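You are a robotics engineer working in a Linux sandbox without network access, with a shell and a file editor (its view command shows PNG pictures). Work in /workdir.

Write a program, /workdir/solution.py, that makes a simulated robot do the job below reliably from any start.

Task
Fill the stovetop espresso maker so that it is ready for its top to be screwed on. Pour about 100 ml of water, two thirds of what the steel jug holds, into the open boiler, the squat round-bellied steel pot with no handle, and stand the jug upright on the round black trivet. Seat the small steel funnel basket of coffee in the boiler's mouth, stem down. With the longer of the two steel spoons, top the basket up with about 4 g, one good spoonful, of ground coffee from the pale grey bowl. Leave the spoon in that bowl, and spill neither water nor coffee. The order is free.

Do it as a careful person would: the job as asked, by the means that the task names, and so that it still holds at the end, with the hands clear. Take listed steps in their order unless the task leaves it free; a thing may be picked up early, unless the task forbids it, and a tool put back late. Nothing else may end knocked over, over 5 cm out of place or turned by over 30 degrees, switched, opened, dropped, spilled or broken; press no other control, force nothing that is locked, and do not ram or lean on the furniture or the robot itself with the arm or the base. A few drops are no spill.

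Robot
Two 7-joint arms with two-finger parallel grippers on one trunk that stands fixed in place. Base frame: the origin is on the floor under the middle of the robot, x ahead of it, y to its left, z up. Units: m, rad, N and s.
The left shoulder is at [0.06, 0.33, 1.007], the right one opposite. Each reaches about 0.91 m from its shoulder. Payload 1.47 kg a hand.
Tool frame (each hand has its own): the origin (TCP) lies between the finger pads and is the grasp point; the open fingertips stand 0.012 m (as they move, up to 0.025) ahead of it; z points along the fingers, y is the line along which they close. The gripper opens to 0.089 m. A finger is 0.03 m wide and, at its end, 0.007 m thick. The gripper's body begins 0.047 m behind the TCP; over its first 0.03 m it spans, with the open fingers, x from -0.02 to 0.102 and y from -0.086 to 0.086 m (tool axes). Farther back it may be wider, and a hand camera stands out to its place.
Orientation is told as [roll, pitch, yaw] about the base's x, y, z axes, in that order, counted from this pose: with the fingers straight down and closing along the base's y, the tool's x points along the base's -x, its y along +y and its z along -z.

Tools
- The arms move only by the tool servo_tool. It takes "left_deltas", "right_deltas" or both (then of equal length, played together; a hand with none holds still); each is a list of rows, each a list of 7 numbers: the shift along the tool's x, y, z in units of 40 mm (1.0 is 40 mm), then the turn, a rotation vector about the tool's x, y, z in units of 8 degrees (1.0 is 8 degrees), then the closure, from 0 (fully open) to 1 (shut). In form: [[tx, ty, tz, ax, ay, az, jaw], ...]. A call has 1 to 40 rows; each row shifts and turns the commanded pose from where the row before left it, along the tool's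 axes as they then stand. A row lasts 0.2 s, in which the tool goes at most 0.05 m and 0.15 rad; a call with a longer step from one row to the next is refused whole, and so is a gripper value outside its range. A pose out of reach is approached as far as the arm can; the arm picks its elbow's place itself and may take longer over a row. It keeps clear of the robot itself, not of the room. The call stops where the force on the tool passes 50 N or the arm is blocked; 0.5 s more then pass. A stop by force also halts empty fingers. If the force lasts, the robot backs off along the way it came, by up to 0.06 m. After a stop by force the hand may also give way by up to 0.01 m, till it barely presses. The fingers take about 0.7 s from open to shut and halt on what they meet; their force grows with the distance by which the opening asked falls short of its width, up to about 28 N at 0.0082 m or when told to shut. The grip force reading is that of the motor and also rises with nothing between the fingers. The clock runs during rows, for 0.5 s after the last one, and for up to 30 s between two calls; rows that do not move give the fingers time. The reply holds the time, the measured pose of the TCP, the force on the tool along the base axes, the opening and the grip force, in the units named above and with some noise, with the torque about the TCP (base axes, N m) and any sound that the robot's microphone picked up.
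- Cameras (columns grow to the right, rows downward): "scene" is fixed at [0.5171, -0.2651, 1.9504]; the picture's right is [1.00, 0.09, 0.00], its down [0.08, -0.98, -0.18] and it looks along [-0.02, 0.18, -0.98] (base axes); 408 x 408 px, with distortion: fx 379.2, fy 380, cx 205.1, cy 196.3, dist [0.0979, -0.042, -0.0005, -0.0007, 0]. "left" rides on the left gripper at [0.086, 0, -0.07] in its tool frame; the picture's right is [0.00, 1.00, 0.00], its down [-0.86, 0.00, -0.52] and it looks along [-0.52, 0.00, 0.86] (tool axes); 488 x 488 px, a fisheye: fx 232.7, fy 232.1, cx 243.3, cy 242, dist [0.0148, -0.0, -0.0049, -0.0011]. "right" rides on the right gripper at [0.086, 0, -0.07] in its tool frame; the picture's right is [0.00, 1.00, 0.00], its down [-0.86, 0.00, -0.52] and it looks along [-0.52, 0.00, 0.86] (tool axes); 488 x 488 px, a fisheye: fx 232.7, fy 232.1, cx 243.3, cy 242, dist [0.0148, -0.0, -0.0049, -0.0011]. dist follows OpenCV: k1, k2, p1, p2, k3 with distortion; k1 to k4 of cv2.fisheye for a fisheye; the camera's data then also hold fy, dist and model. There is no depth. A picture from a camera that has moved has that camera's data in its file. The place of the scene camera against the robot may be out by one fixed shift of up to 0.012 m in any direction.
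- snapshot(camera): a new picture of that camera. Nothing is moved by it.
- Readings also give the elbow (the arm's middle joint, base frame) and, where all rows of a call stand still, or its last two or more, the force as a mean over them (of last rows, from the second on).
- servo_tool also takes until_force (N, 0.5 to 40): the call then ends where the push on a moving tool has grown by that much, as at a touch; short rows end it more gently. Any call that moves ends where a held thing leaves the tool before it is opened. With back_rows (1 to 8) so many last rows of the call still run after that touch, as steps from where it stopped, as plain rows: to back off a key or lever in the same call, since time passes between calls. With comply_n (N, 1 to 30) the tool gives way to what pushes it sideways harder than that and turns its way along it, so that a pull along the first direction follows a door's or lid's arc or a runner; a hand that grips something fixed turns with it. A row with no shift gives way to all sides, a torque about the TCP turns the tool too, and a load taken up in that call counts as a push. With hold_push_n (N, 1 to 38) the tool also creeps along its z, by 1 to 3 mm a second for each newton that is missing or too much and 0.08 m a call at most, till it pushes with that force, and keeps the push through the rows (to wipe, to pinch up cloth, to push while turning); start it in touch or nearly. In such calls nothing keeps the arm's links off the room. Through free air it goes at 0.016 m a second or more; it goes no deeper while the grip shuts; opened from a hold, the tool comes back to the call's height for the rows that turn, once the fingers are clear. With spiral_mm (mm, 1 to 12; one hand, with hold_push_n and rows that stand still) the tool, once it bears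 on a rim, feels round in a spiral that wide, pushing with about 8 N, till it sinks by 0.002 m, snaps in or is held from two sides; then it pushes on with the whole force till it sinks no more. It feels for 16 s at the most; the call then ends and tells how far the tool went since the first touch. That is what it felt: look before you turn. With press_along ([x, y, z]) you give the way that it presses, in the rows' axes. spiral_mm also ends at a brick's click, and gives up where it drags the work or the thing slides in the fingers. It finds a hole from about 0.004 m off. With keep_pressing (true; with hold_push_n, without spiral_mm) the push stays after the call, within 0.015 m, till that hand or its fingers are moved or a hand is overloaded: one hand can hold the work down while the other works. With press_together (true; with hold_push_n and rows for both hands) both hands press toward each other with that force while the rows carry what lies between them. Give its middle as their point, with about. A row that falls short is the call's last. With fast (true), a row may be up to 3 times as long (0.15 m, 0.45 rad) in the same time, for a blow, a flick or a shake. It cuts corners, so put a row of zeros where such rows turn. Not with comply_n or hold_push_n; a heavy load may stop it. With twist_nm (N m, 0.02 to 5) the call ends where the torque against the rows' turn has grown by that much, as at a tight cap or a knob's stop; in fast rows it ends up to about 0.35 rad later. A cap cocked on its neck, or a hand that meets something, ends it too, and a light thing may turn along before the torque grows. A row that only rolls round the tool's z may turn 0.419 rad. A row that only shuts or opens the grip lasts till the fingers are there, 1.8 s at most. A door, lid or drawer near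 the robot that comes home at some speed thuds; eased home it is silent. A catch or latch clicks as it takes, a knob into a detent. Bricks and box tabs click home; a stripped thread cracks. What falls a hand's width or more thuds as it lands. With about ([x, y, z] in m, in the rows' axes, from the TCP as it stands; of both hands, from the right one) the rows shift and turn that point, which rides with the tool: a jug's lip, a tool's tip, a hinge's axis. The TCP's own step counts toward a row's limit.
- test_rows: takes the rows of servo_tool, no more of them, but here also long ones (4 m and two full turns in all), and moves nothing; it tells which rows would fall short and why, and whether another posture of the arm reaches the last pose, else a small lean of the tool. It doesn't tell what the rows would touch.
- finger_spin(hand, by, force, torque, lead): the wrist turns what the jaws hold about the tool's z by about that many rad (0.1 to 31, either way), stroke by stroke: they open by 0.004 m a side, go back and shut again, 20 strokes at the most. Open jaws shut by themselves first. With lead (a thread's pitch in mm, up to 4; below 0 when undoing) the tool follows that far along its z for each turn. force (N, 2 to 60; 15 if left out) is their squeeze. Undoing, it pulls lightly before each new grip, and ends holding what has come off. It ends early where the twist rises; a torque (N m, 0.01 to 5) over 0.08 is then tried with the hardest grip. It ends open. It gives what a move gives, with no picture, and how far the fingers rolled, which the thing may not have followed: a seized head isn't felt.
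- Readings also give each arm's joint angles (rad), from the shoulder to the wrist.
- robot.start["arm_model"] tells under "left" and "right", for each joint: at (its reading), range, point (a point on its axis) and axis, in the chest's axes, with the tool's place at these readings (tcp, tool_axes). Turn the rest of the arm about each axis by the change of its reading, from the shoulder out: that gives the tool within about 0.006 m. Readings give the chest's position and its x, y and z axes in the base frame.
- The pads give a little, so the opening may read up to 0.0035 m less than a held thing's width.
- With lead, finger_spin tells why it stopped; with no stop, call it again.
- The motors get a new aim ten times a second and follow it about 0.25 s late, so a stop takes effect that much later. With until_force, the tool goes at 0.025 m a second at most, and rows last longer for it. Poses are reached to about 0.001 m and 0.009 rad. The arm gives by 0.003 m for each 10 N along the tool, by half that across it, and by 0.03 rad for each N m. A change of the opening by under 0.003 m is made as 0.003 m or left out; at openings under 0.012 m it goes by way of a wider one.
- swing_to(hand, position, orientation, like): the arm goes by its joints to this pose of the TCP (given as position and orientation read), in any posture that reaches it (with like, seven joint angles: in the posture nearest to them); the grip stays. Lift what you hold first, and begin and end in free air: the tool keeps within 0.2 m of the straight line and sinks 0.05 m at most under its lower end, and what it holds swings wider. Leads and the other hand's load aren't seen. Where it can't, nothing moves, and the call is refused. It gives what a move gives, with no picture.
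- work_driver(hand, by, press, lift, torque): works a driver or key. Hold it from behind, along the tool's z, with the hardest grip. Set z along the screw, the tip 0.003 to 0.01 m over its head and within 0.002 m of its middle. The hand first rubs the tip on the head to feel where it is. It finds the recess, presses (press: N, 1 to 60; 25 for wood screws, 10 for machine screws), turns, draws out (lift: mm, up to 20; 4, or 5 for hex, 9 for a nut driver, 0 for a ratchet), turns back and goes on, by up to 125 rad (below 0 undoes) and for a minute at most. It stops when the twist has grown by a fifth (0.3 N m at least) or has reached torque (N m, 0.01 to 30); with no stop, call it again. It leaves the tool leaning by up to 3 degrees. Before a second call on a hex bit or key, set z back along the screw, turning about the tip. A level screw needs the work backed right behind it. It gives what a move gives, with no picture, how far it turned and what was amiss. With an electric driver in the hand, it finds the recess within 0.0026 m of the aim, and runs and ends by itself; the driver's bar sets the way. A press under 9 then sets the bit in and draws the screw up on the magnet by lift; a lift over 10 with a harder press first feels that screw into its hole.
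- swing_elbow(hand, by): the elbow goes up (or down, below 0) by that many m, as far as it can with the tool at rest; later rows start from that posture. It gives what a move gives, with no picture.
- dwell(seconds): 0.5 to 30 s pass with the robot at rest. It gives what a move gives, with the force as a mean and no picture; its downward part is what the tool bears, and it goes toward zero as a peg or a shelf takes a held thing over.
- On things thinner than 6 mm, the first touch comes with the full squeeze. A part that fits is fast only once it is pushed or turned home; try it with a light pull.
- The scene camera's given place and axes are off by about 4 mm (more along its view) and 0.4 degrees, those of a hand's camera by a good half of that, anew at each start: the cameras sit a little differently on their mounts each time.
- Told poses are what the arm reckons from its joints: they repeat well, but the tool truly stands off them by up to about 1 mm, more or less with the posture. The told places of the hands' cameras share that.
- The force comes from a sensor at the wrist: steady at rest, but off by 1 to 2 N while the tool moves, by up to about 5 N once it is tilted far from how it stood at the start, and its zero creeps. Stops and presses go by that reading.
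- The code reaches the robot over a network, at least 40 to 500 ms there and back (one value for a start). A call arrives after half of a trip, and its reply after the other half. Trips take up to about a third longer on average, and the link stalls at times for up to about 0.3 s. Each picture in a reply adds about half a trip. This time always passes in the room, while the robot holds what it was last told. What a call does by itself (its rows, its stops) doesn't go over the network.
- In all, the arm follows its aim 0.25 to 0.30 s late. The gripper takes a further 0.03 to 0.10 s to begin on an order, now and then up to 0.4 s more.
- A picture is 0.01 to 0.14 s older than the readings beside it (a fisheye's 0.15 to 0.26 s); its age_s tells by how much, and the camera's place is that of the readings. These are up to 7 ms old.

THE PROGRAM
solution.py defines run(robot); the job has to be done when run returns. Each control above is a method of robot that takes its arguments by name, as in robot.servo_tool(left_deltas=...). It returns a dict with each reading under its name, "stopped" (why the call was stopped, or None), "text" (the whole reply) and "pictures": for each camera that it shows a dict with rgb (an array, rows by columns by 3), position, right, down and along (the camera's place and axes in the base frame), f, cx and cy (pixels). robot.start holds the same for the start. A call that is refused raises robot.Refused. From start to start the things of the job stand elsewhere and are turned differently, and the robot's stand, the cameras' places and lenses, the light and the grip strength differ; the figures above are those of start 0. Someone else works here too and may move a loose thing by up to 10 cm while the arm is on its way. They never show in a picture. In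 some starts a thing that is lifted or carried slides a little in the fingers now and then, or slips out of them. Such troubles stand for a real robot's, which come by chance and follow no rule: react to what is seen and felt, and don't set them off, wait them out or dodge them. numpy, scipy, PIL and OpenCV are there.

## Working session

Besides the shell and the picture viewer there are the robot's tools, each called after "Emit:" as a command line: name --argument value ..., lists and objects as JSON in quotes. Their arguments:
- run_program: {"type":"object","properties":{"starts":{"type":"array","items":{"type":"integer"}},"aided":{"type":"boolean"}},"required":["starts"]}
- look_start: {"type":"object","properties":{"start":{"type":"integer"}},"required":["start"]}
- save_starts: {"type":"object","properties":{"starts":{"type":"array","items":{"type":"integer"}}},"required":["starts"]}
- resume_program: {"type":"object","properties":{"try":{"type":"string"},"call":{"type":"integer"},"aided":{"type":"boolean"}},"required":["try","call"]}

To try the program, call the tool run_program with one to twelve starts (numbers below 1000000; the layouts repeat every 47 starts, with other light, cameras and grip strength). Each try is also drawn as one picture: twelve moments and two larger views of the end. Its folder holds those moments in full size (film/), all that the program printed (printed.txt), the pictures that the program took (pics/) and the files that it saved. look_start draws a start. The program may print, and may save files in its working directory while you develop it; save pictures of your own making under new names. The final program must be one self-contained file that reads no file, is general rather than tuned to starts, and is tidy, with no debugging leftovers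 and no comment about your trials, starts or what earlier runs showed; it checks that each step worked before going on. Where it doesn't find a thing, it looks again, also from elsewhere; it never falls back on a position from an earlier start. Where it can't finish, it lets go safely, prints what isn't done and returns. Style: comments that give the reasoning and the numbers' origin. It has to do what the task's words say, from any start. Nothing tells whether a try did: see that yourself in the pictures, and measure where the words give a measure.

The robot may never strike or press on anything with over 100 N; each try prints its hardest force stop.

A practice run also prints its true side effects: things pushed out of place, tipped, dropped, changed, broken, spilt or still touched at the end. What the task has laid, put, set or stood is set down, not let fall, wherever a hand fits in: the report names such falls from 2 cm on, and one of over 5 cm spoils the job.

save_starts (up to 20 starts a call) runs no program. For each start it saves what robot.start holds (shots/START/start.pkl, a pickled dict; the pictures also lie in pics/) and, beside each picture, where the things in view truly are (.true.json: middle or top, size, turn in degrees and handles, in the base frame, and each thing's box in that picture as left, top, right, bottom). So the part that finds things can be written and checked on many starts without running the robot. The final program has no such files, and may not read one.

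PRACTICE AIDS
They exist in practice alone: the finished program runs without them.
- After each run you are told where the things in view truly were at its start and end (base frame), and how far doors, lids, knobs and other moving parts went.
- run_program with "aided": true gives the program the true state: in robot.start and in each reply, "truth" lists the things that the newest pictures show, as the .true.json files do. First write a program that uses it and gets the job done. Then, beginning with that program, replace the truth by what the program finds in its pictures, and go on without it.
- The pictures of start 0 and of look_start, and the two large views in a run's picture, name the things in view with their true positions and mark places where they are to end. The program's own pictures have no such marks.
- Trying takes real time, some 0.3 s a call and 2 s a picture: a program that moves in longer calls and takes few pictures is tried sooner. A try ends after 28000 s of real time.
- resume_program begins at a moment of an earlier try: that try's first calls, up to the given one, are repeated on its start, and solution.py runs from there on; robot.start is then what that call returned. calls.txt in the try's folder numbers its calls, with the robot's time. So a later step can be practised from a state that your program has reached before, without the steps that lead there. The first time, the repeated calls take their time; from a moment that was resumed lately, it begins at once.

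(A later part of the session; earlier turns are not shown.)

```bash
                distance, angle = apart(arm.chain(angles)[0], goals)
                miss = np.maximum(miss, distance + 0.1 * angle)
                trail.append(angles)
        trail = np.stack(trail, 1)
        # Margins, as shares of a comfortable one. The elbow is straight at 0.4 rad, and the
        # arm gets in its own way with the elbow or the wrist folded beyond about 2.8 rad.
        low, high = arm.low + 0.05, arm.high - 0.05
        low[3], high[3], high[5] = 0.62, 2.75, 2.6
        joints = np.minimum(trail - low, high - trail).min(1) / 0.35
        able = np.flatnonzero((miss < 0.002) & (joints.min(1) > 0))
        if not len(able):
            return []
        balls = arm.balls(trail[able].reshape(-1, 7), gap, load)
        room = self.clearances(arm, balls, touching).reshape(len(able), trail.shape[1], -1).min(1) / 0.03
        margins = np.hstack([joints[able], room])
        travel = np.abs(np.diff(trail[able], axis=1, prepend=np.tile(start, (len(able), 1, 1)))).max(2).sum(1)
        # A swivelled shoulder brings the elbow down, so that counts against a route too.
        costs = ((1 - margins).clip(0) ** 2).sum(1) + 0.05 * travel + 0.1 * np.abs(trail[able, :, 2]).max(1)
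        found = []
        for index, cost, margin in zip(able, costs, margins.min(1)):
            option = options[index * len(options) // len(routes)]
            if margin > 0:
                found.append(Plan(option.cost + cost, option.route, option.note, trail[index, first:]))
        return sorted(found, key=lambda plan: plan.cost)

    @staticmethod
    def best(purpose, plans):
        if not plans:
            raise Setback(f'there is no way to {purpose}')
        return min(plans, key=lambda plan: plan.cost)

    @staticmethod
    def with_sequel(plans, sequels, count=8):
        """Of the best plans, those from whose end the work can go on, with the cost of that added."""
        return [plan._replace(cost=plan.cost + sequel.cost) for plan in plans[:count] for sequel in sequels(plan)[:1]]

    @staticmethod
    def overhead(arm, frame, height=SAFE_HEIGHT):
        """A pose raised to `height`, and drawn in as far as the arm needs to reach it."""
        raised = at_height(frame, max(height, frame[2, 3]))
        # The wrist lies 0.26 behind the TCP and easily gets 0.66 from the shoulder.
        wrist = raised[:3, 3] - 0.26 * raised[:3, 2] - arm.shoulder
        excess = np.hypot(*wrist[:2]) - np.sqrt(0.66 ** 2 - wrist[2] ** 2)
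        return shifted(raised, -max(excess, 0) * heading(bearing_of(wrist)))

    def poses(self, path, bearing, in_hand=None):
        """The hand's poses for a path."""
        in_hand = self.in_hand if in_hand is None else in_hand
        found = []
        for along, up, dip in path.steps:
            axes = turn(Z, bearing) @ turn(Y, dip * DEG) @ in_hand[:3, :3].T
            if path.point == POURING.point or (path is STANDING and not found):
                axes = levelled(axes)
            place = self.things[path.target][:3, 3] + along * heading(bearing) + up * Z
            found.append(pose(place - axes @ (in_hand @ (*path.point, 1))[:3], axes))
        return found

    def deliveries(self, arm, name, in_hand, path, start=None):
        """Plans to lift a held thing, carry it to a path and go through that, from any bearing."""
        start = arm.read('joint angles') if start is None else start
        now = arm.chain(start[None])[0][0]
        facing = bearing_of((now @ in_hand)[:, 0])
        first = self.poses(path, facing, in_hand)[0]
        lifted = self.overhead(arm, pose(now[:3, 3], first[:3, :3]), first[2, 3])
        options = []
        for bearing in np.arange(0, 360, 15) * DEG:
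            poses = self.poses(path, bearing, in_hand)
            options += [Option(0, [lifted, *way, *poses[1:]], bearing) for way in ways(lifted, poses[0])]
        return self.plans(arm, options, start=start, gap=np.mean(HELD_GAP[name]), load=self.load(name, in_hand),
                          touching=[name, path.target])

    # ---- free hands

    def rise(self, arm):
        if arm.now[2, 3] < SAFE_HEIGHT - 0.01:
            arm.go([self.overhead(arm, arm.now, arm.now[2, 3] + 0.06), self.overhead(arm, arm.now)], speed=0.15)

    def park(self, arm):
        """Take an empty hand out to its side, clear of the counter and of the other arm's work."""
        spot = np.array([0.30, 0.48 * arm.outward, 1.22])
        if arm is not self.holder and np.linalg.norm(arm.now[:3, 3] - spot) > 0.02:
            self.rise(arm)
            options = [Option(0, [pose(spot, hand(bearing * DEG))]) for bearing in range(0, 360, 30)]
            arm.swing(self.best('park', self.plans(arm, options, swing=True)))

    # ---- looking

    def view(self, arm=None):
        """A new picture from a hand, or else from the scene camera."""
        camera = arm.side if arm else 'scene'
        return View(self.robot.snapshot(camera=camera)['pictures'][camera], arm and arm.mount)

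    def tour(self, arm, shift):
        """Views of the whole counter from an empty hand. The first tour also measures how its camera sits."""
        self.park(self.other(arm))
        self.rise(arm)
        pictures = []
        for x, y, z, bearing, lean in SURVEY:
            spot = pose((x + shift, (y - shift) * arm.outward, z), hand(bearing * DEG * arm.outward, lean * DEG))
            for plan in self.plans(arm, [Option(0, [spot])], swing=True)[:1]:
                arm.swing(plan)
                pictures.append(self.view(arm).picture)
        if arm.mount is None:
            arm.mount = mount_error([self.robot.start['pictures'][arm.side]] + pictures)
        return [View(picture, arm.mount) for picture in pictures]

    def find(self, name, views, guess, reach):
        def free(place):
            near = [other for other, thing in self.things.items() if np.linalg.norm(thing[:2, 3] - place[:2]) < 0.055]
            return 0.2 < place[0] < 0.97 and set(near) <= {name, 'trivet'}

        return locate(views, 'basket' if name == 'boiler' and self.seated else name, guess, reach, free)

    def survey(self):
        """Find all that is not in a hand, anywhere on the counter; what is missed is sought from other places."""
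        guesses = {name: self.things.get(name, pose((0.6, 0, RIM[name]))) for name in RIM
                   if name != self.held and not (name == 'basket' and self.seated)}
        views = []
        for shift in (0, 0.08, -0.08):
            for arm in (self.left, self.right):
                views += [self.view(arm)] if arm is self.holder else self.tour(arm, shift)
            for name, guess in list(guesses.items()):
                frame = self.find(name, views, guess, 0.5)
                if frame is not None:
                    self.things[name] = frame
                    del guesses[name]
            if not guesses:
                return
        raise Setback(f'the {" and the ".join(guesses)} cannot be found')

    def look(self, name, arm=None):
        """Find a thing again, which someone may have moved by 0.1. Returns how far it is from where it was."""
        old = self.things[name]
        new = self.find(name, [self.view(arm)], old, 0.13)
        if new is None:
            raise Setback(f'the {name} is not to be seen where it was')
        self.things[name] = new
        return apart(old, new)[0]

    def approach(self, arm, name, choose, jaw=0.0):
        """Bring an empty hand close to a thing, and return the rest of its route, aimed by a last look.

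        `choose` makes the plan: the pose to swing to, the pose close by, the grip.
        """
        self.park(self.other(arm))
        for _ in range(4):
            self.rise(arm)
            planned, plan = self.things[name], choose(self.things[name])
            arm.swing(plan)
            for step in (blend(plan.route[0], plan.route[1], 0.5), plan.route[1], None):
                self.look(name, arm)
                distance, angle = apart(planned, self.things[name])
                if distance > 0.012 or angle > 10 * DEG:
                    break
                if step is None:
                    return [self.things[name] @ np.linalg.solve(planned, step) for step in plan.route[1:]]
                arm.go([step], jaw=jaw)
        raise Setback(f'the {name} does not stay in its place')

    # ---- holding

    def take(self, arm, name):
        """Shut the fingers on a thing."""
        arm.grip(1.0)
        self.holder, self.held, self.origin = arm, name, self.things.pop(name)
        if name not in HEADED:
            self.origin = pose(self.origin[:3, 3], turn(Z, bearing_of(arm.now[:, 0])))
        self.in_hand = np.linalg.solve(arm.now, self.origin)
        self.carry([])

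    def holds(self):
        least, most = HELD_GAP[self.held]
        return least < self.holder.gap < most

    def carry(self, route, **pace):
        if route:
            self.holder.go(route, **pace)
        if not self.holds():
            raise Setback(f'the {self.held} is not in the fingers (opening {self.holder.gap:.3f})')

    def inspect(self):
        """See how the held thing lies in the fingers now. Returns the view."""
        arm, view = self.holder, self.view(self.holder)
        frame, score = fit([view], self.held, arm.now @ self.in_hand, SLACK[self.held], arm.now, count=800)
        self.score = score
        if score < SURE / 2:
            raise Setback(f'the {self.held} is not to be seen in the fingers')
        self.in_hand = np.linalg.solve(arm.now, frame)
        return view

    def deliver(self, purpose, path, sequel=None, spin=0.5):
        """Carry what is held to the start of a path. Returns the path's bearing."""
        arm, name = self.holder, self.held
        self.park(self.other(arm))
        self.inspect()
        plans = self.deliveries(arm, name, self.in_hand, path)
        if sequel:
            plans = self.with_sequel(plans, lambda plan: self.deliveries(arm, name, self.in_hand, sequel, plan.angles[-1]))
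        plan = self.best(purpose, plans)
        self.carry(plan.route[:1], speed=0.08, spin=0.3)
        self.carry(plan.route[1:5], speed=0.12, spin=spin)
        self.inspect()
        return plan.note

    def aim(self, path, bearing, step, camera):
        """Look at a path's target from one of its steps, and follow it if it has been moved."""
        for _ in range(3):
            if self.look(path.target, camera) < 0.015:
                return self.poses(path, bearing)
            self.carry([self.poses(path, bearing)[step]], speed=0.1)
        raise Setback(f'the {path.target} does not stay in its place')

    def set_down(self, down):
        """Lower what is held till it stands. A stop by force can be a mere jolt, so press once to be sure."""
        arm = self.holder
        for _ in range(4):
            if not arm.feel(shifted(down, -0.01 * Z), 3):
                break
            touching = arm.lift_force()
            arm.go([shifted(arm.now, -0.0015 * Z)])
            print('press', round(arm.lift_force() - touching, 2), round(arm.now[2, 3] - down[2, 3], 4))
            if arm.lift_force() - touching > 1:
                return
        raise Setback(f'the {self.held} found nothing to stand on')

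    def release(self, height, jaw=0.0):
        """Let go of a thing whose rim is then at `height`."""
        frame = self.holder.now @ self.in_hand
        self.holder.grip(jaw)
        self.things[self.held] = pose((*frame[:2, 3], height), turn(Z, bearing_of(frame[:, 0])))
        self.holder = self.held = None

    # ---- water

    def hook_plans(self, jugs):
        """Ways to take the jug from either side, for each of its frames, that lead on to the pour."""
        options = []
        for jug in jugs:
            for side in (1, -1):
                # Leaning further, the wrist would come too near the counter.
                axes = hand(bearing_of(jug[:, 0]) + side * np.pi / 2, 82 * DEG)
                # The spout makes the body reach further on its side.
                grip = pose(jug[:3, 3] - 0.003 * jug[:3, 0] + (JUG_GRIP_HEIGHT - RIM['jug']) * Z, axes)
                before = shifted(grip, -0.07 * axes[:, 2])
                options.append(Option(0, [at_height(before, SAFE_HEIGHT), before, grip], jug))
        return self.with_sequel(
            self.plans(self.right, options, swing=True, touching=['jug']),
            lambda plan: self.deliveries(self.right, 'jug', np.linalg.solve(plan.route[-1], plan.note), POURING, plan.angles[-1]))

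    def turn_jug(self):
        """Take the jug from above and turn it, just clear of the counter, so that its handle can be hooked."""
        arm, lift = self.right, 0.012 * Z

        def hooks(jug):
            return self.hook_plans([pose(jug[:3, 3], turn(Z, bearing * DEG)) for bearing in range(0, 360, 20)])

        def turns(angles, in_hand, goals):
            now = shifted(arm.chain(angles[None])[0][0], lift)
            options = [Option(goal.cost, [now, *way]) for goal in goals
                       for way in ways(now, shifted(goal.note @ np.linalg.inv(in_hand), lift))]
            return self.plans(arm, options, start=angles, load=self.load('jug', in_hand)[-2:], touching=['jug'])

        def choose(jug):
            # The rim stays 0.005 under the palm.
            grips = [pose(jug[:3, 3] - 0.042 * Z, hand(bearing_of(jug[:, 0]) + facing)) for facing in (0, np.pi)]
            options = [Option(0, [self.overhead(arm, grip), shifted(grip, 0.085 * Z), grip]) for grip in grips]
            goals = hooks(jug)
            return self.best('turn the jug', self.with_sequel(
                self.plans(arm, options, swing=True, touching=['jug']),
                lambda plan: turns(plan.angles[-1], np.linalg.solve(plan.route[-1], jug), goals)))

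        above, grip = self.approach(arm, 'jug', choose)
        arm.go([above], speed=0.05)
        if not arm.slide(grip):
            raise Setback('the fingers did not pass round the jug')
        jug = self.things['jug']
        plan = self.best('turn the jug', turns(arm.read('joint angles'), np.linalg.solve(arm.now, jug), hooks(jug)))
        self.take(arm, 'jug')
        try:
            self.carry([shifted(plan.route[0], 0.004 * Z)], speed=0.04)
            self.carry([shifted(step, 0.004 * Z) for step in plan.route[1:]], speed=0.06)
        finally:
            self.set_down(shifted(arm.now, -lift))
            self.release(jug[2, 3])
            arm.go([shifted(arm.now, 0.07 * Z)], speed=0.08)

    def lift_jug(self):
        arm = self.right
        if self.held == 'jug':
            return
        self.park(self.left)
        self.rise(arm)
        # A cost of 2 means that two margins are used up.
        if min([plan.cost for plan in self.hook_plans([self.things['jug']])], default=np.inf) > 2:
            self.turn_jug()
        before, grip = self.approach(arm, 'jug', lambda jug: self.best('hook the jug', self.hook_plans([jug])))
        arm.go([before], speed=0.05)
        if not arm.slide(grip):
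            arm.slide(before)
            raise Setback('the fingers did not pass round the jug')
        self.take(arm, 'jug')
        self.carry([shifted(arm.now, 0.02 * Z)], speed=0.05)

    def weigh(self, frame):
        """The upward force at a pose. Each move leaves the sensor off by some 0.1 N, so take several."""
        forces = []
        for _ in range(6):
            self.carry([shifted(frame, 0.008 * Z), frame], speed=0.05)
            forces.append(self.holder.lift_force())
        return np.mean(forces)

    @property
    def poured(self):
        """Millilitres in the boiler. The tilt tells it if the jug was filled as stated; the weight
        tells it in any case, but only to some 10 ml. So both count alike."""
        return (JUG_ML - self.kept + self.weighed) / 2

    def tilt_jug(self, bearing, tilt):
        """Pour till the jug, as seen in the fingers, has stood at `tilt` degrees for long enough to run out."""
        along, up, start = POURING.steps[-2]

        def steps(*tilts):
            return self.poses(POURING._replace(steps=[(along, up, -tilt) for tilt in tilts]), bearing)

        self.carry(steps(-start), speed=0.08, spin=0.2)
        reached = -start
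        for goal in (tilt - 3, tilt):
            self.carry(steps(*np.linspace(reached, max(goal, reached), 3)[1:]), spin=0.07)
            self.holder.lift_force(1.5)
            self.inspect()
            reached = np.arccos((self.holder.now @ self.in_hand)[2, 2]) / DEG
            self.kept = min(self.kept, np.interp(reached, TILTS, KEPT_ML))
        self.holder.lift_force(1.5)
        print('tilt', round(tilt, 1), 'reached', round(reached, 1))
        self.carry(steps(-start), spin=0.3)

    def pour(self):
        arm = self.right
        self.lift_jug()
        bearing = self.deliver('pour', POURING, spin=0.45)
        # Upright, the jug hides the boiler from the hand's camera.
        self.carry(self.poses(POURING, bearing)[1:3], speed=0.08, spin=0.3)
        self.inspect()
        ready = self.aim(POURING, bearing, 2, arm)[3]
        before, weighed = self.weigh(ready), self.weighed
        # Water cannot be taken back, so the first pour stops well short and is weighed.
        for wanted in (0.7 * WATER_ML, WATER_ML, WATER_ML, WATER_ML):
            if self.poured > wanted - 10:
                continue
            self.inspect()
            self.aim(POURING, bearing, 3, arm)
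            self.tilt_jug(bearing, np.interp(wanted - self.poured - self.kept, -KEPT_ML, TILTS))
            back = self.poses(POURING, bearing)[3]
            self.weighed = weighed + (self.weigh(pose(back[:3, 3], ready[:3, :3])) - before) / NEWTON_PER_ML
            print('kept', round(self.kept), 'weighed', round(self.weighed), 'poured', round(self.poured))
        self.carry(self.poses(POURING, bearing)[2::-1], speed=0.08, spin=0.4)
        if self.poured < WATER_ML - 20:
            raise Setback(f'only {self.poured:.0f} ml are in the boiler')

    def unhook(self, height):
        """Let go of the standing jug and draw the finger out through the middle of its handle."""
        arm = self.holder
        self.release(height)
        level = at_height(arm.now, min(arm.now[2, 3], height + JUG_GRIP_HEIGHT - RIM['jug'] + 0.008))
        if not (arm.slide(level) and arm.slide(shifted(level, -0.07 * level[:3, 2]))):
            raise Setback('the finger is caught in the handle')

    def stand_jug(self):
        arm = self.right
        self.lift_jug()
        bearing = self.deliver('stand the jug', STANDING)
        # The jug hides the trivet from the hand's camera; the scene camera is right above it.
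        self.carry(self.aim(STANDING, bearing, 0, None)[1:2], speed=0.08, spin=0.3)
        self.inspect()
        near, down = self.poses(STANDING, bearing)[1:]
        self.carry([blend(near, down, 0.3)], speed=0.05, spin=0.3)
        self.set_down(down)
        self.unhook(RIM['trivet'] + JUG_HEIGHT)
        self.rise(arm)
        self.look('jug', arm)
        if apart(self.things['jug'], at_height(self.things['trivet'], self.things['jug'][2, 3]))[0] > 0.04:
            raise Setback('the jug is not in the middle of the trivet')

    # ---- basket

    def lift_basket(self):
        arm = self.left

        def choose(basket):
            grips = [pose(basket[:3, 3] - BASKET_GRIP_DEPTH * Z, hand(arm.away(basket[:3, 3]) + bearing * DEG))
                     for bearing in range(-90, 91, 30)]
            options = [Option(0, [self.overhead(arm, grip), shifted(grip, 0.06 * Z), grip]) for grip in grips]
            return self.best('take the basket', self.with_sequel(
                self.plans(arm, options, swing=True, touching=['basket']),
                lambda plan: self.deliveries(arm, 'basket', pose((0, 0, 0), hand(0)), SEATING, plan.angles[-1]), 3))

        above, grip = self.approach(arm, 'basket', choose)
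        arm.go([above, grip], speed=0.06)
        # It stands on its stem and tips easily, so the fingers close in small steps.
        for jaw in (0.16, 0.2, 0.24, 0.28):
            arm.grip(jaw)
        self.take(arm, 'basket')

    def seat_basket(self):
        arm = self.left
        if self.held != 'basket':
            self.lift_basket()
        bearing = self.deliver('seat the basket', SEATING)
        self.carry(self.aim(SEATING, bearing, 0, arm)[1:3], speed=0.06)
        self.inspect()
        near, seat = self.poses(SEATING, bearing)[2:]
        self.carry([near], speed=0.04)
        # The fingertips are 0.0185 ahead of the TCP.
        resting = RIM['boiler'] + 0.0185
        touched = arm.feel(at_height(seat, resting - 0.004), 2)
        print('seat', touched, round(arm.now[2, 3] - resting, 4))
        if not touched or arm.now[2, 3] > resting + 0.006:
            self.carry([at_height(arm.now, near[2, 3] + 0.05)], speed=0.06)
            raise Setback('the basket did not go into the boiler')
        self.release(SEATED_RIM, 0.15)
        self.things['boiler'], self.seated = pose(self.things.pop('basket')[:3, 3]), True
        arm.go([shifted(arm.now, 0.05 * Z)], speed=0.08)
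        frame, score = fit([self.view(arm)], 'basket', self.things['boiler'], (0.003, 0.003, 0.004, 4 * DEG, 4 * DEG, 0))
        print('seated', round(score, 2), (frame[:3, 3] - self.things['boiler'][:3, 3]).round(4), round(np.arccos(frame[2, 2]) / DEG, 1))

    # ---- coffee

    @staticmethod
    def spoon_grip(facing, lean, side=0):
        """The hand's pose in the frame of a spoon that lies flat."""
        axes = hand(facing * DEG, lean * DEG, side * DEG)
        # The fingertips' lowest corner goes down to the hob beside the neck.
        corner = np.array([-0.015 * np.clip(lean / 15, -1, 1), 0, 0.025])
        back = SPOON_GRIP_BACK + 0.01 * (facing != 0 or lean < 20)
        return pose((-back, 0, HOB - RIM['spoon']) - axes @ corner, axes)

    def spoon_plans(self, arm, spoons, grips):
        """Ways down to the spoon, for each of its frames and each (cost, grip). Their notes number both."""
        options = []
        for i, spoon in enumerate(spoons):
            for j, (cost, grip) in enumerate(grips):
                down = spoon @ grip
                options.append(Option(cost, [self.overhead(arm, down), self.overhead(arm, down, down[2, 3] + 0.04), down], (i, j)))
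        return self.plans(arm, options, swing=True, gap=(1 - SPOON_JAW) * OPEN_GAP, touching=['spoon'])

    def lift_spoon(self, arm, grips):
        above, down = self.approach(
            arm, 'spoon', lambda spoon: self.best('take the spoon', self.spoon_plans(arm, [spoon], grips)), SPOON_JAW)
        arm.go([above, shifted(down, 0.018 * Z)], speed=0.08)
        arm.feel(shifted(down, -0.006 * Z), 3)
        arm.go([shifted(arm.now, 0.0007 * Z)])
        # A first pinch centres the spoon, which may roll as it is pushed; let go, it lies flat again.
        arm.grip(0.89)
        arm.grip(0.84)
        self.take(arm, 'spoon')
        self.carry([self.overhead(arm, arm.now, arm.now[2, 3] + 0.03)], speed=0.08)

    def scooping_grips(self):
        """The grips with which the left arm can scoop from the bowl and go on to the basket, each with its cost."""
        arm, grips = self.left, []
        for lean in (25, 35, 45, 55, 62):
            grip = self.spoon_grip(0, lean)
            in_hand = np.linalg.inv(grip)
            strokes = [self.poses(SCOOPING, arm.away(self.things['bowl'][:3, 3]) + bearing * DEG, in_hand)
                       for bearing in range(-60, 61, 30)]
            options = [Option(abs(lean - 35) / 100, [self.overhead(arm, stroke[0]), *stroke]) for stroke in strokes]
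            plans = self.with_sequel(self.plans(arm, options, swing=True, gap=0.007, touching=['bowl', 'spoon']),
                                     lambda plan: self.deliveries(arm, 'spoon', in_hand, TIPPING, plan.angles[-1]), 3)
            if plans:
                grips.append((min(plan.cost for plan in plans), grip))
        return grips

    def move_spoon(self, wanted):
        """Lay the spoon where one of the wanted grips can take it, or at least nearer to the left arm."""
        places = []
        for x in (0.52, 0.60, 0.68):
            for y in (-0.14, -0.04, 0.06, 0.2, 0.34):
                for bearing in self.left.away(np.array([x, y])) + np.array([-50, 0, 50, 115, 180, -115]) * DEG:
                    place = pose((x, y, RIM['spoon']) + SPOON_GRIP_BACK * heading(bearing), turn(Z, bearing))
                    if np.min(self.distances(np.array(self.load('spoon', place)), ['spoon'])) > 0.035:
                        places.append(place)
        worth = [3 + 10 * np.linalg.norm(place[:2, 3] - self.left.shoulder[:2]) for place in places]
        for plan in self.spoon_plans(self.left, places, wanted):
            worth[plan.note[0]] = min(worth[plan.note[0]], plan.cost)
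        # Tilted sideways the pads meet the neck askew, so that is the last resort.
        grips = [(abs(lean) / 100 + abs(side) / 12, self.spoon_grip(facing, lean, side))
                 for facing in (0, 180) for lean in (-20, 0, 20, 35, 50) for side in (0, -12, 12, -24, 24, -34, 34)]
        choices = []
        for arm in (self.left, self.right):
            picks = {}
            for pick in self.spoon_plans(arm, [self.things['spoon']], grips):
                picks.setdefault(pick.note[1], pick.cost)
            for index, cost in list(picks.items())[:3]:
                grip = (cost, grips[index][1])
                choices += [put._replace(cost=put.cost + worth[put.note[0]], note=(arm, places[put.note[0]], grip))
                            for put in self.spoon_plans(arm, places, [grip])]
        arm, place, grip = self.best('move the spoon', choices).note
        self.lift_spoon(arm, [grip])
        self.rise(arm)
        plan = self.best('lay the spoon down', self.spoon_plans(arm, [place], [grip]))
        arm.swing(plan)
        self.carry(plan.route[1:2])
        self.carry([shifted(plan.route[2], 0.015 * Z)], speed=0.08)
        arm.feel(shifted(plan.route[2], -0.006 * Z), 2)
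        self.release(RIM['spoon'], SPOON_JAW)
        arm.go(plan.route[1:2], speed=0.08)

    def take_spoon(self):
        if self.held == 'spoon':
            return
        for _ in range(4):
            self.park(self.right)
            self.rise(self.left)
            wanted = self.scooping_grips()
            if self.spoon_plans(self.left, [self.things['spoon']], wanted):
                self.lift_spoon(self.left, wanted)
                return
            self.park(self.left)
            self.move_spoon(wanted)
        raise Setback('the spoon cannot be brought within reach')

    def heap(self):
        """The share of the spoon's head that coffee covers."""
        view = self.inspect()
        head = self.holder.now @ self.in_hand
        points = sheet(head, 0.03, 0.001)
        local = (points - head[:3, 3]) @ head[:3, :3]
        share = is_coffee(view.sample(points).astype(float))[np.hypot(local[..., 0] / 0.027, local[..., 1] / 0.017) < 1].mean()
        print('heap', round(share, 2))
        return share

    def scoop(self):
        bearing = self.deliver('scoop', SCOOPING, TIPPING)
        stroke = self.aim(SCOOPING, bearing, 0, self.left)
        self.carry(stroke[1:2], speed=0.1)
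        self.carry(stroke[2:], speed=0.03, spin=0.25)
        self.heap()

    def tip_in(self):
        bearing = self.deliver('empty the spoon', TIPPING)
        self.heap()
        path = self.aim(TIPPING, bearing, 0, self.left)
        self.carry(path[1:3], speed=0.06)
        self.tipped = True
        self.carry(path[3:], speed=0.03, spin=0.2)
        self.carry([path[1], path[0]], speed=0.08)
        self.heap()

    def top_up(self):
        self.take_spoon()
        self.scoop()
        self.tip_in()

    def leave_spoon(self):
        arm = self.left
        self.take_spoon()
        bearing = self.deliver('leave the spoon', LEAVING)
        self.carry(self.aim(LEAVING, bearing, 0, arm)[1:], speed=0.04)
        laid = arm.now @ self.in_hand
        self.release(RIM['spoon'], 0.8)
        del self.things['spoon']
        arm.go([self.overhead(arm, arm.now, arm.now[2, 3] + 0.05)], speed=0.05)
        frame, score = fit([self.view(arm)], 'spoon', laid, (0.005, 0.005, 0.003, 8 * DEG, 4 * DEG, 5 * DEG))
        print('left', round(score, 2), (frame[:3, 3] - laid[:3, 3]).round(4))
        self.park(arm)


def run(robot):
    job = Job(robot)
    job.survey()
    job.pour()
    job.stand_jug()
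    job.seat_basket()
    job.top_up()
    job.leave_spoon()
E
python - <<'E'
s=open('/workdir/src/b_see.py').read()
s=s.replace('''mount=np.zeros(6)):
        self.rgb =''','''mount=None):
        mount = np.zeros(6) if mount is None else mount
        self.picture = picture
        self.rgb =''').replace("View(picture, np.zeros(6))","View(picture)")
open('/workdir/src/b_see.py','w').write(s)
s=open('/workdir/src/c_arm.py').read()
s=s.replace("self.mount = np.zeros(6)","self.mount = None   # how its camera is off, once measured")
s=s[:s.index("\n    def picture(self)")]
open('/workdir/src/c_arm.py','w').write(s)
E
cat > dev/hook.py <<'E'

# ================= development hook (not part of the final program)
import pickle as _pk, time as _tm, traceback as _tb
np.set_printoptions(precision=4, suppress=True, linewidth=170)
_NAMES = {'jug': 'steel milk jug', 'boiler': 'moka pot', 'basket': 'coffee funnel basket', 'bowl': 'cereal bowl', 'trivet': 'trivet', 'spoon': 'spoon'}
_TRUTH, _LOG, _T, _OUT = {}, [], [0.0], []
_print = print
def _say(*a):
    _OUT.append(' '.join(str(x) for x in a))
    if globals().get('_LOUD'): _print(*a)
print = _say
def _true(name):
    t = _TRUTH.get(_NAMES[name])
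    if t is None: return None
    c = np.array(t.get('top', t.get('centre')), float); yaw = t['yaw'] * DEG
    if name == 'jug': return pose((*(c - 0.0185 * heading(yaw))[:2], c[2] + 0.055), turn(Z, yaw))
    if name == 'spoon': return pose((*(c + 0.065 * heading(yaw))[:2], RIM[name]), turn(Z, yaw))
    return pose((*c[:2], RIM[name]))
class _Spy:
    def __init__(s, robot):
        s.r = robot; s.start = robot.start; s.Refused = robot.Refused; s.last = robot.start; s.n = 0; s.note(robot.start)
        _LOG.append(dict(tag='start', start={k: v for k, v in robot.start.items()}))
    def note(s, r):
        for t in r.get('truth') or []: _TRUTH[t['name']] = t
    def __getattr__(s, name):
        def call(**kw):
            r = getattr(s.r, name)(**kw); s.note(r); s.n += 1
            if name == 'snapshot':
                st = [f.name for f in _tb.extract_stack() if f.name not in ('call', 'g', 'view', 'run', '<module>', '_run', '_run_code', '_run_module_code', '_look', '_inspect')][-3:]
                _LOG.append(dict(tag='/'.join(st), n=s.n, cam=kw['camera'], pic=r['pictures'][kw['camera']], truth=dict(_TRUTH), fresh=[t['name'] for t in r.get('truth') or []],
                                 reply={k: v for k, v in s.last.items() if k not in ('pictures', 'truth', 'text')}))
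            else:
                s.last = r; _T[0] = r['time']
                if r['stopped'] and 'as much as was asked' not in r['stopped']: print(f'   [{s.n} t={r["time"]}] stopped:', r['stopped'][:110])
            return r
        return call
def _trace(cls, names):
    for n in names:
        def wrapf(f, n=n):
            def g(self, *a, **k):
                t = _tm.time(); r = f(self, *a, **k)
                _say(f'[{getattr(self.robot, "n", 0)} t={_T[0]:.0f}] {n} ({_tm.time() - t:.0f}s real)'); return r
            return g
        if hasattr(cls, n): setattr(cls, n, wrapf(getattr(cls, n)))
if not globals().get("_QUIET"): _trace(Job, ['survey', 'turn_jug', 'move_spoon', 'lift_jug', 'pour', 'stand_jug', 'seat_basket', 'lift_spoon', 'scoop', 'tip_in', 'leave_spoon', 'recover'])
_find, _insp = Job.find, Job.inspect
def _tfind(self, name, views, guess, reach):
    F = _find(self, name, views, guess, reach); T = _true(name); s = ''
    if F is not None and T is not None:
        s = 'err %.1f,%.1f' % tuple((F - T)[:2, 3] * 1000) + (' %.1fd' % (wrap(bearing_of(F[:, 0]) - bearing_of(T[:, 0])) / DEG) if name in HEADED else '')
    if F is not None and reach < 0.2: s += ' moved %.1f' % (apart(F, guess)[0] * 1000)
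    _LOG[-1].setdefault('found', {})[name] = (guess, F)
    _OUT.append(f'  find {self.robot.n} {_LOG[-1]["tag"]} {name} {"NONE" if F is None else s} {getattr(locate, "scores", [])[:3]}'); return F
def _inspect(self):
    old = self.in_hand; _LOG[-1]['dummy'] = 0
    try: return _insp(self)
    finally:
        _LOG[-1]['in_hand'] = (self.held, old, self.in_hand); t = _TRUTH.get(_NAMES[self.held]); F = self.holder.now @ self.in_hand; s = ''
        if t and 'centre' in t:
            c = F @ {'jug': (0.0185, 0, -0.055, 1), 'basket': (0, 0, -0.031, 1), 'spoon': (-0.065, 0, -0.005, 1)}[self.held]
            s = f'err {((c[:3] - t["centre"]) @ self.holder.now[:3, :3] * 1000).round(1)} tilt {np.arccos(min(F[2, 2], 1)) / DEG:.1f}/{t["tilt"]}'
        d = apart(old, self.in_hand)
        _OUT.append(f'  inspect {self.robot.n} {_LOG[-1]["tag"]} {self.held} ({getattr(self, "score", 0):.2f}) change {d[0] * 1000:.1f}mm {d[1] / DEG:.1f}d gap {self.holder.gap} {s}')
Job.find, Job.inspect = _tfind, _inspect
_best = Job.best
def _tbest(purpose, plans):
    r = _best(purpose, plans)
    if purpose != 'park': _OUT.append(f'   plan {purpose}: cost {r.cost:.2f} ' + ('' if r.angles is None else f'q {r.angles[0].round(1)} -> {r.angles[-1].round(1)}'))
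    return r
Job.best = staticmethod(_tbest)
_run = run
def run(robot):
    spy = _Spy(robot)
    try: _run(spy)
    except Exception: _OUT.append(_tb.format_exc()); _print(_tb.format_exc().strip().split('\n')[-1][:150])
    finally:
        if getattr(robot, 'fake', False) is not True: _pk.dump(_LOG, open('log.pkl', 'wb')); open('out.txt', 'w').write('\n'.join(_OUT))
E
python - <<'E'
s=open('/workdir/dev/fake.py').read()
a=s.index('def trial'); b=s.index("if __name__")
s=s[:a]+'''def trial(G,n,rng=None,verbose=False):
    F=Fake(G,n,rng); G['_LOG'].clear(); G['_OUT'].clear()
    def locate(views,name,guess,reach,free):
        P=F.obj[name].copy()
        return G['pose']((*P[:2,3],guess[2,3]),G['turn'](G['Z'],G['bearing_of'](P[:,0])) if name in('jug','spoon') else np.eye(3))
    def fit(views,name,guess,*a,**k): return (guess if name=='basket' else F.obj[name].copy()),0.5
    G['locate']=locate; G['fit']=fit; G['mount_error']=lambda p: np.zeros(6); G['_LOUD']=False
    G['Job'].heap=lambda self: 0.0 if self.tipped or not F.scooped else 0.5
    for f in G.get('_FAKE',[]): f(F)
    with contextlib.redirect_stdout(io.StringIO()): G['run'](F)
    out='\\n'.join(G['_OUT'])
    if verbose: print('\\n'.join(l for l in out.split('\\n') if not l.startswith(('  find','  inspect'))))
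    return F,out
'''+s[b:]
s=s.replace("s.water=150;","s.water=150; s.scooped=False;")
s=s.replace("if k=='basket': f=-0.55","if k=='basket': f=-0.55\n                if k=='spoon' and s.obj[k][2,3]<0.96 and np.linalg.norm(s.obj[k][:2,3]-s.obj['bowl'][:2,3])<0.04: s.scooped=True")
s=s.replace("if abs(P[2,3]+0.001-getattr(s,'floor',0))<0.0005","if abs(P[2,3]+0.0015-getattr(s,'floor',0))<0.0005")
s=s.replace("elif k=='basket': floor=C[2,3]-(C@rel)[2,3]+0.9825","elif k=='basket': floor=0.9975")
s=s.replace("max(0,50+(78-tilt)*9)","np.interp(tilt,s.G['TILTS'],s.G['KEPT_ML'])")
s=s.replace("for o,r,_ in G['BULK'][k]","for o,r,_ in G['BULK'][k]")
open('/workdir/dev/fake.py','w').write(s)
E
python dev/fake.py 7 | cut -c1-170
```

```text
[14 t=21] survey (0s real)
   plan turn the jug: cost 0.70 q [ 0.1 -0.4  0.   2.  -0.   1.6 -1.1] -> [ 0.1 -0.4  0.   2.4 -0.   1.1 -1.1]
   plan turn the jug: cost 0.58 q [ 0.1 -0.4  0.   2.4 -0.   1.2 -1.1] -> [-0.1 -0.5  0.2  2.4  0.1  1.2  0. ]
press 3.3 -0.0055
[32 t=52] turn_jug (2s real)
   plan hook the jug: cost 0.54 q [ 0.9  0.2  0.   1.8 -1.   2.3  2.3] -> [ 0.8  0.3 -0.   2.2 -0.9  1.9  2.6]
[43 t=71] lift_jug (2s real)
   plan pour: cost 0.13 q [ 0.8  0.2 -0.   2.1 -1.   2.   2.5] -> [ 0.9  0.4  0.2  1.8 -1.3  1.9  0.8]
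tilt 74.5 reached 74.8
kept 78 weighed 72 poured 72
tilt 79.9 reached 80.1
kept 49 weighed 101 poured 101
[109 t=176] pour (3s real)
[109 t=176] lift_jug (0s real)
   plan stand the jug: cost 0.30 q [ 1.   0.3  0.1  1.9 -1.4  1.8  2.2] -> [ 0.5  0.4 -0.2  1.9 -1.5  1.3  2.3]
press 3.3 -0.0015
[127 t=203] stand_jug (0s real)
   plan take the basket: cost 0.16 q [-0.  -0.   0.   1.6  0.   1.6 -0.5] -> [-0.  -0.   0.   2.1 -0.   1.1 -0.5]
   plan seat the basket: cost 0.11 q [-0.  -0.   0.   2.  -0.   1.2 -0.5] -> [ 0.4  0.4  0.3  1.4 -0.1  1.3 -0.6]
seat True 0.0
seated 0.5 [0. 0. 0.] 0.0
[152 t=241] seat_basket (0s real)
   plan move the spoon: cost 1.10 q [ 0.3  0.3  0.   1.3 -0.   1.6  0.1] -> [ 0.3  0.6  0.   1.3 -0.   1.3  0.1]
   plan take the spoon: cost 0.43 q [ 0.4  0.3  0.   1.3 -0.   1.6 -0.9] -> [ 0.4  0.8  0.   1.  -0.   1.4 -0.9]
[167 t=268] lift_spoon (0s real)
   plan lay the spoon down: cost 0.29 q [ 0.3  0.3  0.   1.3 -0.   1.6  0.1] -> [ 0.3  0.6  0.   1.3 -0.   1.3  0.1]
[174 t=283] move_spoon (1s real)
   plan take the spoon: cost 0.72 q [ 0.9  0.4 -0.1  1.3 -0.7  1.1  1.2] -> [ 0.9  0.9 -0.2  1.1 -0.7  0.9  1.4]
[189 t=308] lift_spoon (0s real)
   plan scoop: cost 0.77 q [ 0.9  0.7 -0.2  1.3 -0.7  0.9  1.4] -> [ 0.6  0.2 -0.4  2.  -0.5  0.2  0.7]
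[196 t=325] scoop (1s real)
   plan empty the spoon: cost 0.25 q [ 0.6  0.2 -0.3  2.  -0.5  0.3  0.7] -> [0.4 0.6 0.  0.9 0.6 1.8 1.3]
[204 t=348] tip_in (0s real)
   plan leave the spoon: cost 0.13 q [ 1.2  0.5 -0.1  1.2 -0.7  1.7  2. ] -> [ 0.6  0.6 -0.2  1.3 -0.4  1.1  1.3]
left 0.5 [ 0. -0.  0.]
[215 t=367] leave_spoon (0s real)
7  robot 367s pics 53 cpu 7s turns 1 moves 1 [] []prog:1248: UserWarning: Gimbal lock detected. Setting third angle to zero since it is not possible to uniquely determine all angles.
```

```bash
cd /workdir && ls -la . src dev | head -100 && cat src/a_head.py
```

```text
.:
total 92
drwxr-xr-x 10 agent agent  4096 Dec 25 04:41 .
drwxr-xr-x 22 root  root   4096 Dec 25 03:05 ..
drwxr-xr-x  2 agent agent  4096 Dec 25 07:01 __pycache__
drwxr-xr-x  2 agent agent  4096 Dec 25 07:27 dev
drwxr-xr-x  2 agent agent  4096 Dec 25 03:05 pics
drwxr-xr-x 55 agent agent  4096 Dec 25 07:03 runs
drwxr-xr-x 41 agent agent  4096 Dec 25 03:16 shots
-rw-r--r--  1 agent agent 50395 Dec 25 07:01 solution.py
drwxr-xr-x  2 agent agent  4096 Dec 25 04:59 src
drwxr-xr-x  3 agent agent  4096 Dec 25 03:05 start0
drwxr-xr-x  2 agent agent  4096 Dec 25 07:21 tmp

dev:
total 244
drwxr-xr-x  2 agent agent  4096 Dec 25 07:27 .
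drwxr-xr-x 10 agent agent  4096 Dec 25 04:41 ..
-rw-r--r--  1 agent agent  2063 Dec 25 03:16 base.py
-rwxr-xr-x  1 agent agent   326 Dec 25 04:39 build.sh
-rw-r--r--  1 agent agent  2251 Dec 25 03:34 cal.py
-rw-r--r--  1 agent agent  2277 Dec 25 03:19 cam.py
-rw-r--r--  1 agent agent 21504 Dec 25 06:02 d_job_v1.py
-rw-r--r--  1 agent agent 30231 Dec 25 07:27 d_job_v2.py
-rw-r--r--  1 agent agent   717 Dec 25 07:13 data.py
-rw-r--r--  1 agent agent  1507 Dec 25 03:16 e1.py
-rw-r--r--  1 agent agent  1295 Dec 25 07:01 e10.py
-rw-r--r--  1 agent agent  2428 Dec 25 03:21 e2.py
-rw-r--r--  1 agent agent  2955 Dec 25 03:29 e3.py
-rw-r--r--  1 agent agent  2493 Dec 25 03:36 e4.py
-rw-r--r--  1 agent agent  2012 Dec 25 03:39 e5.py
-rw-r--r--  1 agent agent  2388 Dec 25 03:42 e6.py
-rw-r--r--  1 agent agent  3267 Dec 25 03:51 e7.py
-rw-r--r--  1 agent agent  2555 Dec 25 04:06 e8.py
-rw-r--r--  1 agent agent  3073 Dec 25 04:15 e9.py
-rw-r--r--  1 agent agent   880 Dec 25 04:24 f1.py
-rw-r--r--  1 agent agent  6229 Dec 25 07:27 fake.py
-rw-r--r--  1 agent agent  4715 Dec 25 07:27 hook.py
-rw-r--r--  1 agent agent   798 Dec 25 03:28 k1.py
-rw-r--r--  1 agent agent  1394 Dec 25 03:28 kin.py
-rw-r--r--  1 agent agent   461 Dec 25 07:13 lib.py
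-rw-r--r--  1 agent agent  1592 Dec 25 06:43 model.py
-rwxr-xr-x  1 agent agent   288 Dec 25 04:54 model.sh
-rw-r--r--  1 agent agent   673 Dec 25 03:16 mont.py
-rw-r--r--  1 agent agent   746 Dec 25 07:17 p1.py
-rw-r--r--  1 agent agent  1198 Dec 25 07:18 p2.py
-rw-r--r--  1 agent agent   249 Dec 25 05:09 pre.py
-rw-r--r--  1 agent agent   504 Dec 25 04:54 r1.py
-rw-r--r--  1 agent agent   702 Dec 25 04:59 r2.py
-rw-r--r--  1 agent agent  1320 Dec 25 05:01 r3.py
-rw-r--r--  1 agent agent  1086 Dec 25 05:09 r4.py
-rw-r--r--  1 agent agent   611 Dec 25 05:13 r5.py
-rw-r--r--  1 agent agent  1720 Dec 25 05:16 r6.py
-rw-r--r--  1 agent agent   512 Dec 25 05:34 r7.py
-rw-r--r--  1 agent agent  1691 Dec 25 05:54 r8.py
-rw-r--r--  1 agent agent   513 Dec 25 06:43 r9.py
-rw-r--r--  1 agent agent   791 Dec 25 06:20 rel.py
-rwxr-xr-x  1 agent agent   179 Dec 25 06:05 sum.sh
-rw-r--r--  1 agent agent   596 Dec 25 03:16 tab.py
-rw-r--r--  1 agent agent   773 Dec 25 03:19 v1.py
-rw-r--r--  1 agent agent   702 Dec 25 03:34 v2.py
-rw-r--r--  1 agent agent   906 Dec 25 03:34 v3.py
-rw-r--r--  1 agent agent   457 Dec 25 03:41 v4.py

src:
total 72
drwxr-xr-x  2 agent agent  4096 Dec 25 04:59 .
drwxr-xr-x 10 agent agent  4096 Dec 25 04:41 ..
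-rw-r--r--  1 agent agent  3878 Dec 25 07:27 a_head.py
-rw-r--r--  1 agent agent 13260 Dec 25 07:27 b_see.py
-rw-r--r--  1 agent agent  7917 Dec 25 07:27 c_arm.py
-rw-r--r--  1 agent agent 36524 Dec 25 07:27 d_job.py
"""Fill a stovetop espresso maker: water, funnel basket, one spoonful of coffee.

The hand cameras find every thing by its known outline. Each move is chosen from
several candidates, tried first on a model of the arm. Units: m, rad, N, s.
"""
from collections import namedtuple

import cv2
import numpy as np
from scipy.ndimage import map_coordinates
from scipy.optimize import least_squares
from scipy.spatial.transform import Rotation

DEG = np.pi / 180
X, Y, Z = np.eye(3)

# Heights above the floor and sizes of the things, measured on this kitchen.
COUNTER = 0.910
HOB = 0.912
# A thing's frame lies in the middle of its rim. The jug's x points to its handle; the
# spoon's rim is the edge of its head, and its x points to the tip.
RIM = {'bowl': 0.972, 'basket': 0.972, 'trivet': 0.928, 'jug': 1.020, 'boiler': 0.979, 'spoon': 0.926}
HEADED = ('jug', 'spoon')   # the others are round
JUG_HEIGHT = RIM['jug'] - COUNTER
SEATED_RIM = 0.981          # of the basket, when its flange lies on the boiler

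# Each thing as upright cylinders to keep clear of: offset along its x, radius, top over its rim.
BULK = {
    'jug': [(0, 0.046, 0), (0.062, 0.022, -0.01)],
    'boiler': [(0, 0.036, 0.002), (0, 0.052, -0.024)],
    'basket': [(0, 0.035, 0)],
    'bowl': [(0, 0.066, 0)],
    'trivet': [(0, 0.096, 0)],
    'spoon': [(offset, 0.025, 0.004) for offset in (0, -0.045, -0.09, -0.135)],
}


class Setback(Exception):
    """A step did not go as it should; it may be tried again."""


# ---------------------------------------------------------------- poses (4 x 4)

def turn(axis, angle):
    return Rotation.from_rotvec(axis * angle).as_matrix()


def heading(bearing):
    return np.array([np.cos(bearing), np.sin(bearing), 0])


def bearing_of(vector):
    return np.arctan2(vector[1], vector[0])


def wrap(angle):
    return (angle + np.pi) % (2 * np.pi) - np.pi


def pose(position, axes=np.eye(3)):
    result = np.eye(4)
    result[:3, :3], result[:3, 3] = axes, position
    return result


def shifted(frame, shift):
    return pose(frame[:3, 3] + shift, frame[:3, :3])


def at_height(frame, height):
    return shifted(frame, Z * (height - frame[2, 3]))


def hand(bearing, lean=0.0, side=0.0):
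    """Axes of a hand that points down, with its camera on the side of `bearing`.

    `lean` swings the fingertips toward that bearing, `side` to the left of it.
    """
    return turn(Z, bearing) @ turn(X, side) @ turn(Y, -lean) @ np.diag([1.0, -1.0, -1.0])


def levelled(axes):
    """The nearest axes with which the fingers point along the horizontal."""
    return turn(np.cross(Z, heading(bearing_of(axes[:, 2]))), np.arcsin(axes[2, 2])) @ axes


def blend(first, second, share):
    """The poses `share` of the way between two stacks of poses."""
    between = Rotation.from_matrix(first[..., :3, :3].swapaxes(-1, -2) @ second[..., :3, :3])
    result = first + (second - first) * share
    result[..., :3, :3] = first[..., :3, :3] @ Rotation.from_rotvec(between.as_rotvec() * share).as_matrix()
    return result


def apart(first, second):
    """Distance and angle between poses."""
    cosine = ((first[..., :3, :3] * second[..., :3, :3]).sum((-1, -2)) - 1) / 2
    return np.linalg.norm(first[..., :3, 3] - second[..., :3, 3], axis=-1), np.arccos(np.clip(cosine, -1, 1))


def ways(start, end):
    """Two routes from pose to pose, turning about the vertical either way round.

    The last joint cannot make a full turn, so often only one of them works.
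    """
    angle = wrap(bearing_of(end[:3, 1]) - bearing_of(start[:3, 1]))
    untwisted = pose(end[:3, 3], turn(Z, -angle) @ end[:3, :3])
    steps = [(share, blend(start, untwisted, share)) for share in (0.25, 0.5, 0.75, 1.0)]
    return [[pose(step[:3, 3], turn(Z, whole * share) @ step[:3, :3]) for share, step in steps]
            for whole in (angle, angle - np.copysign(2 * np.pi, angle))]
```

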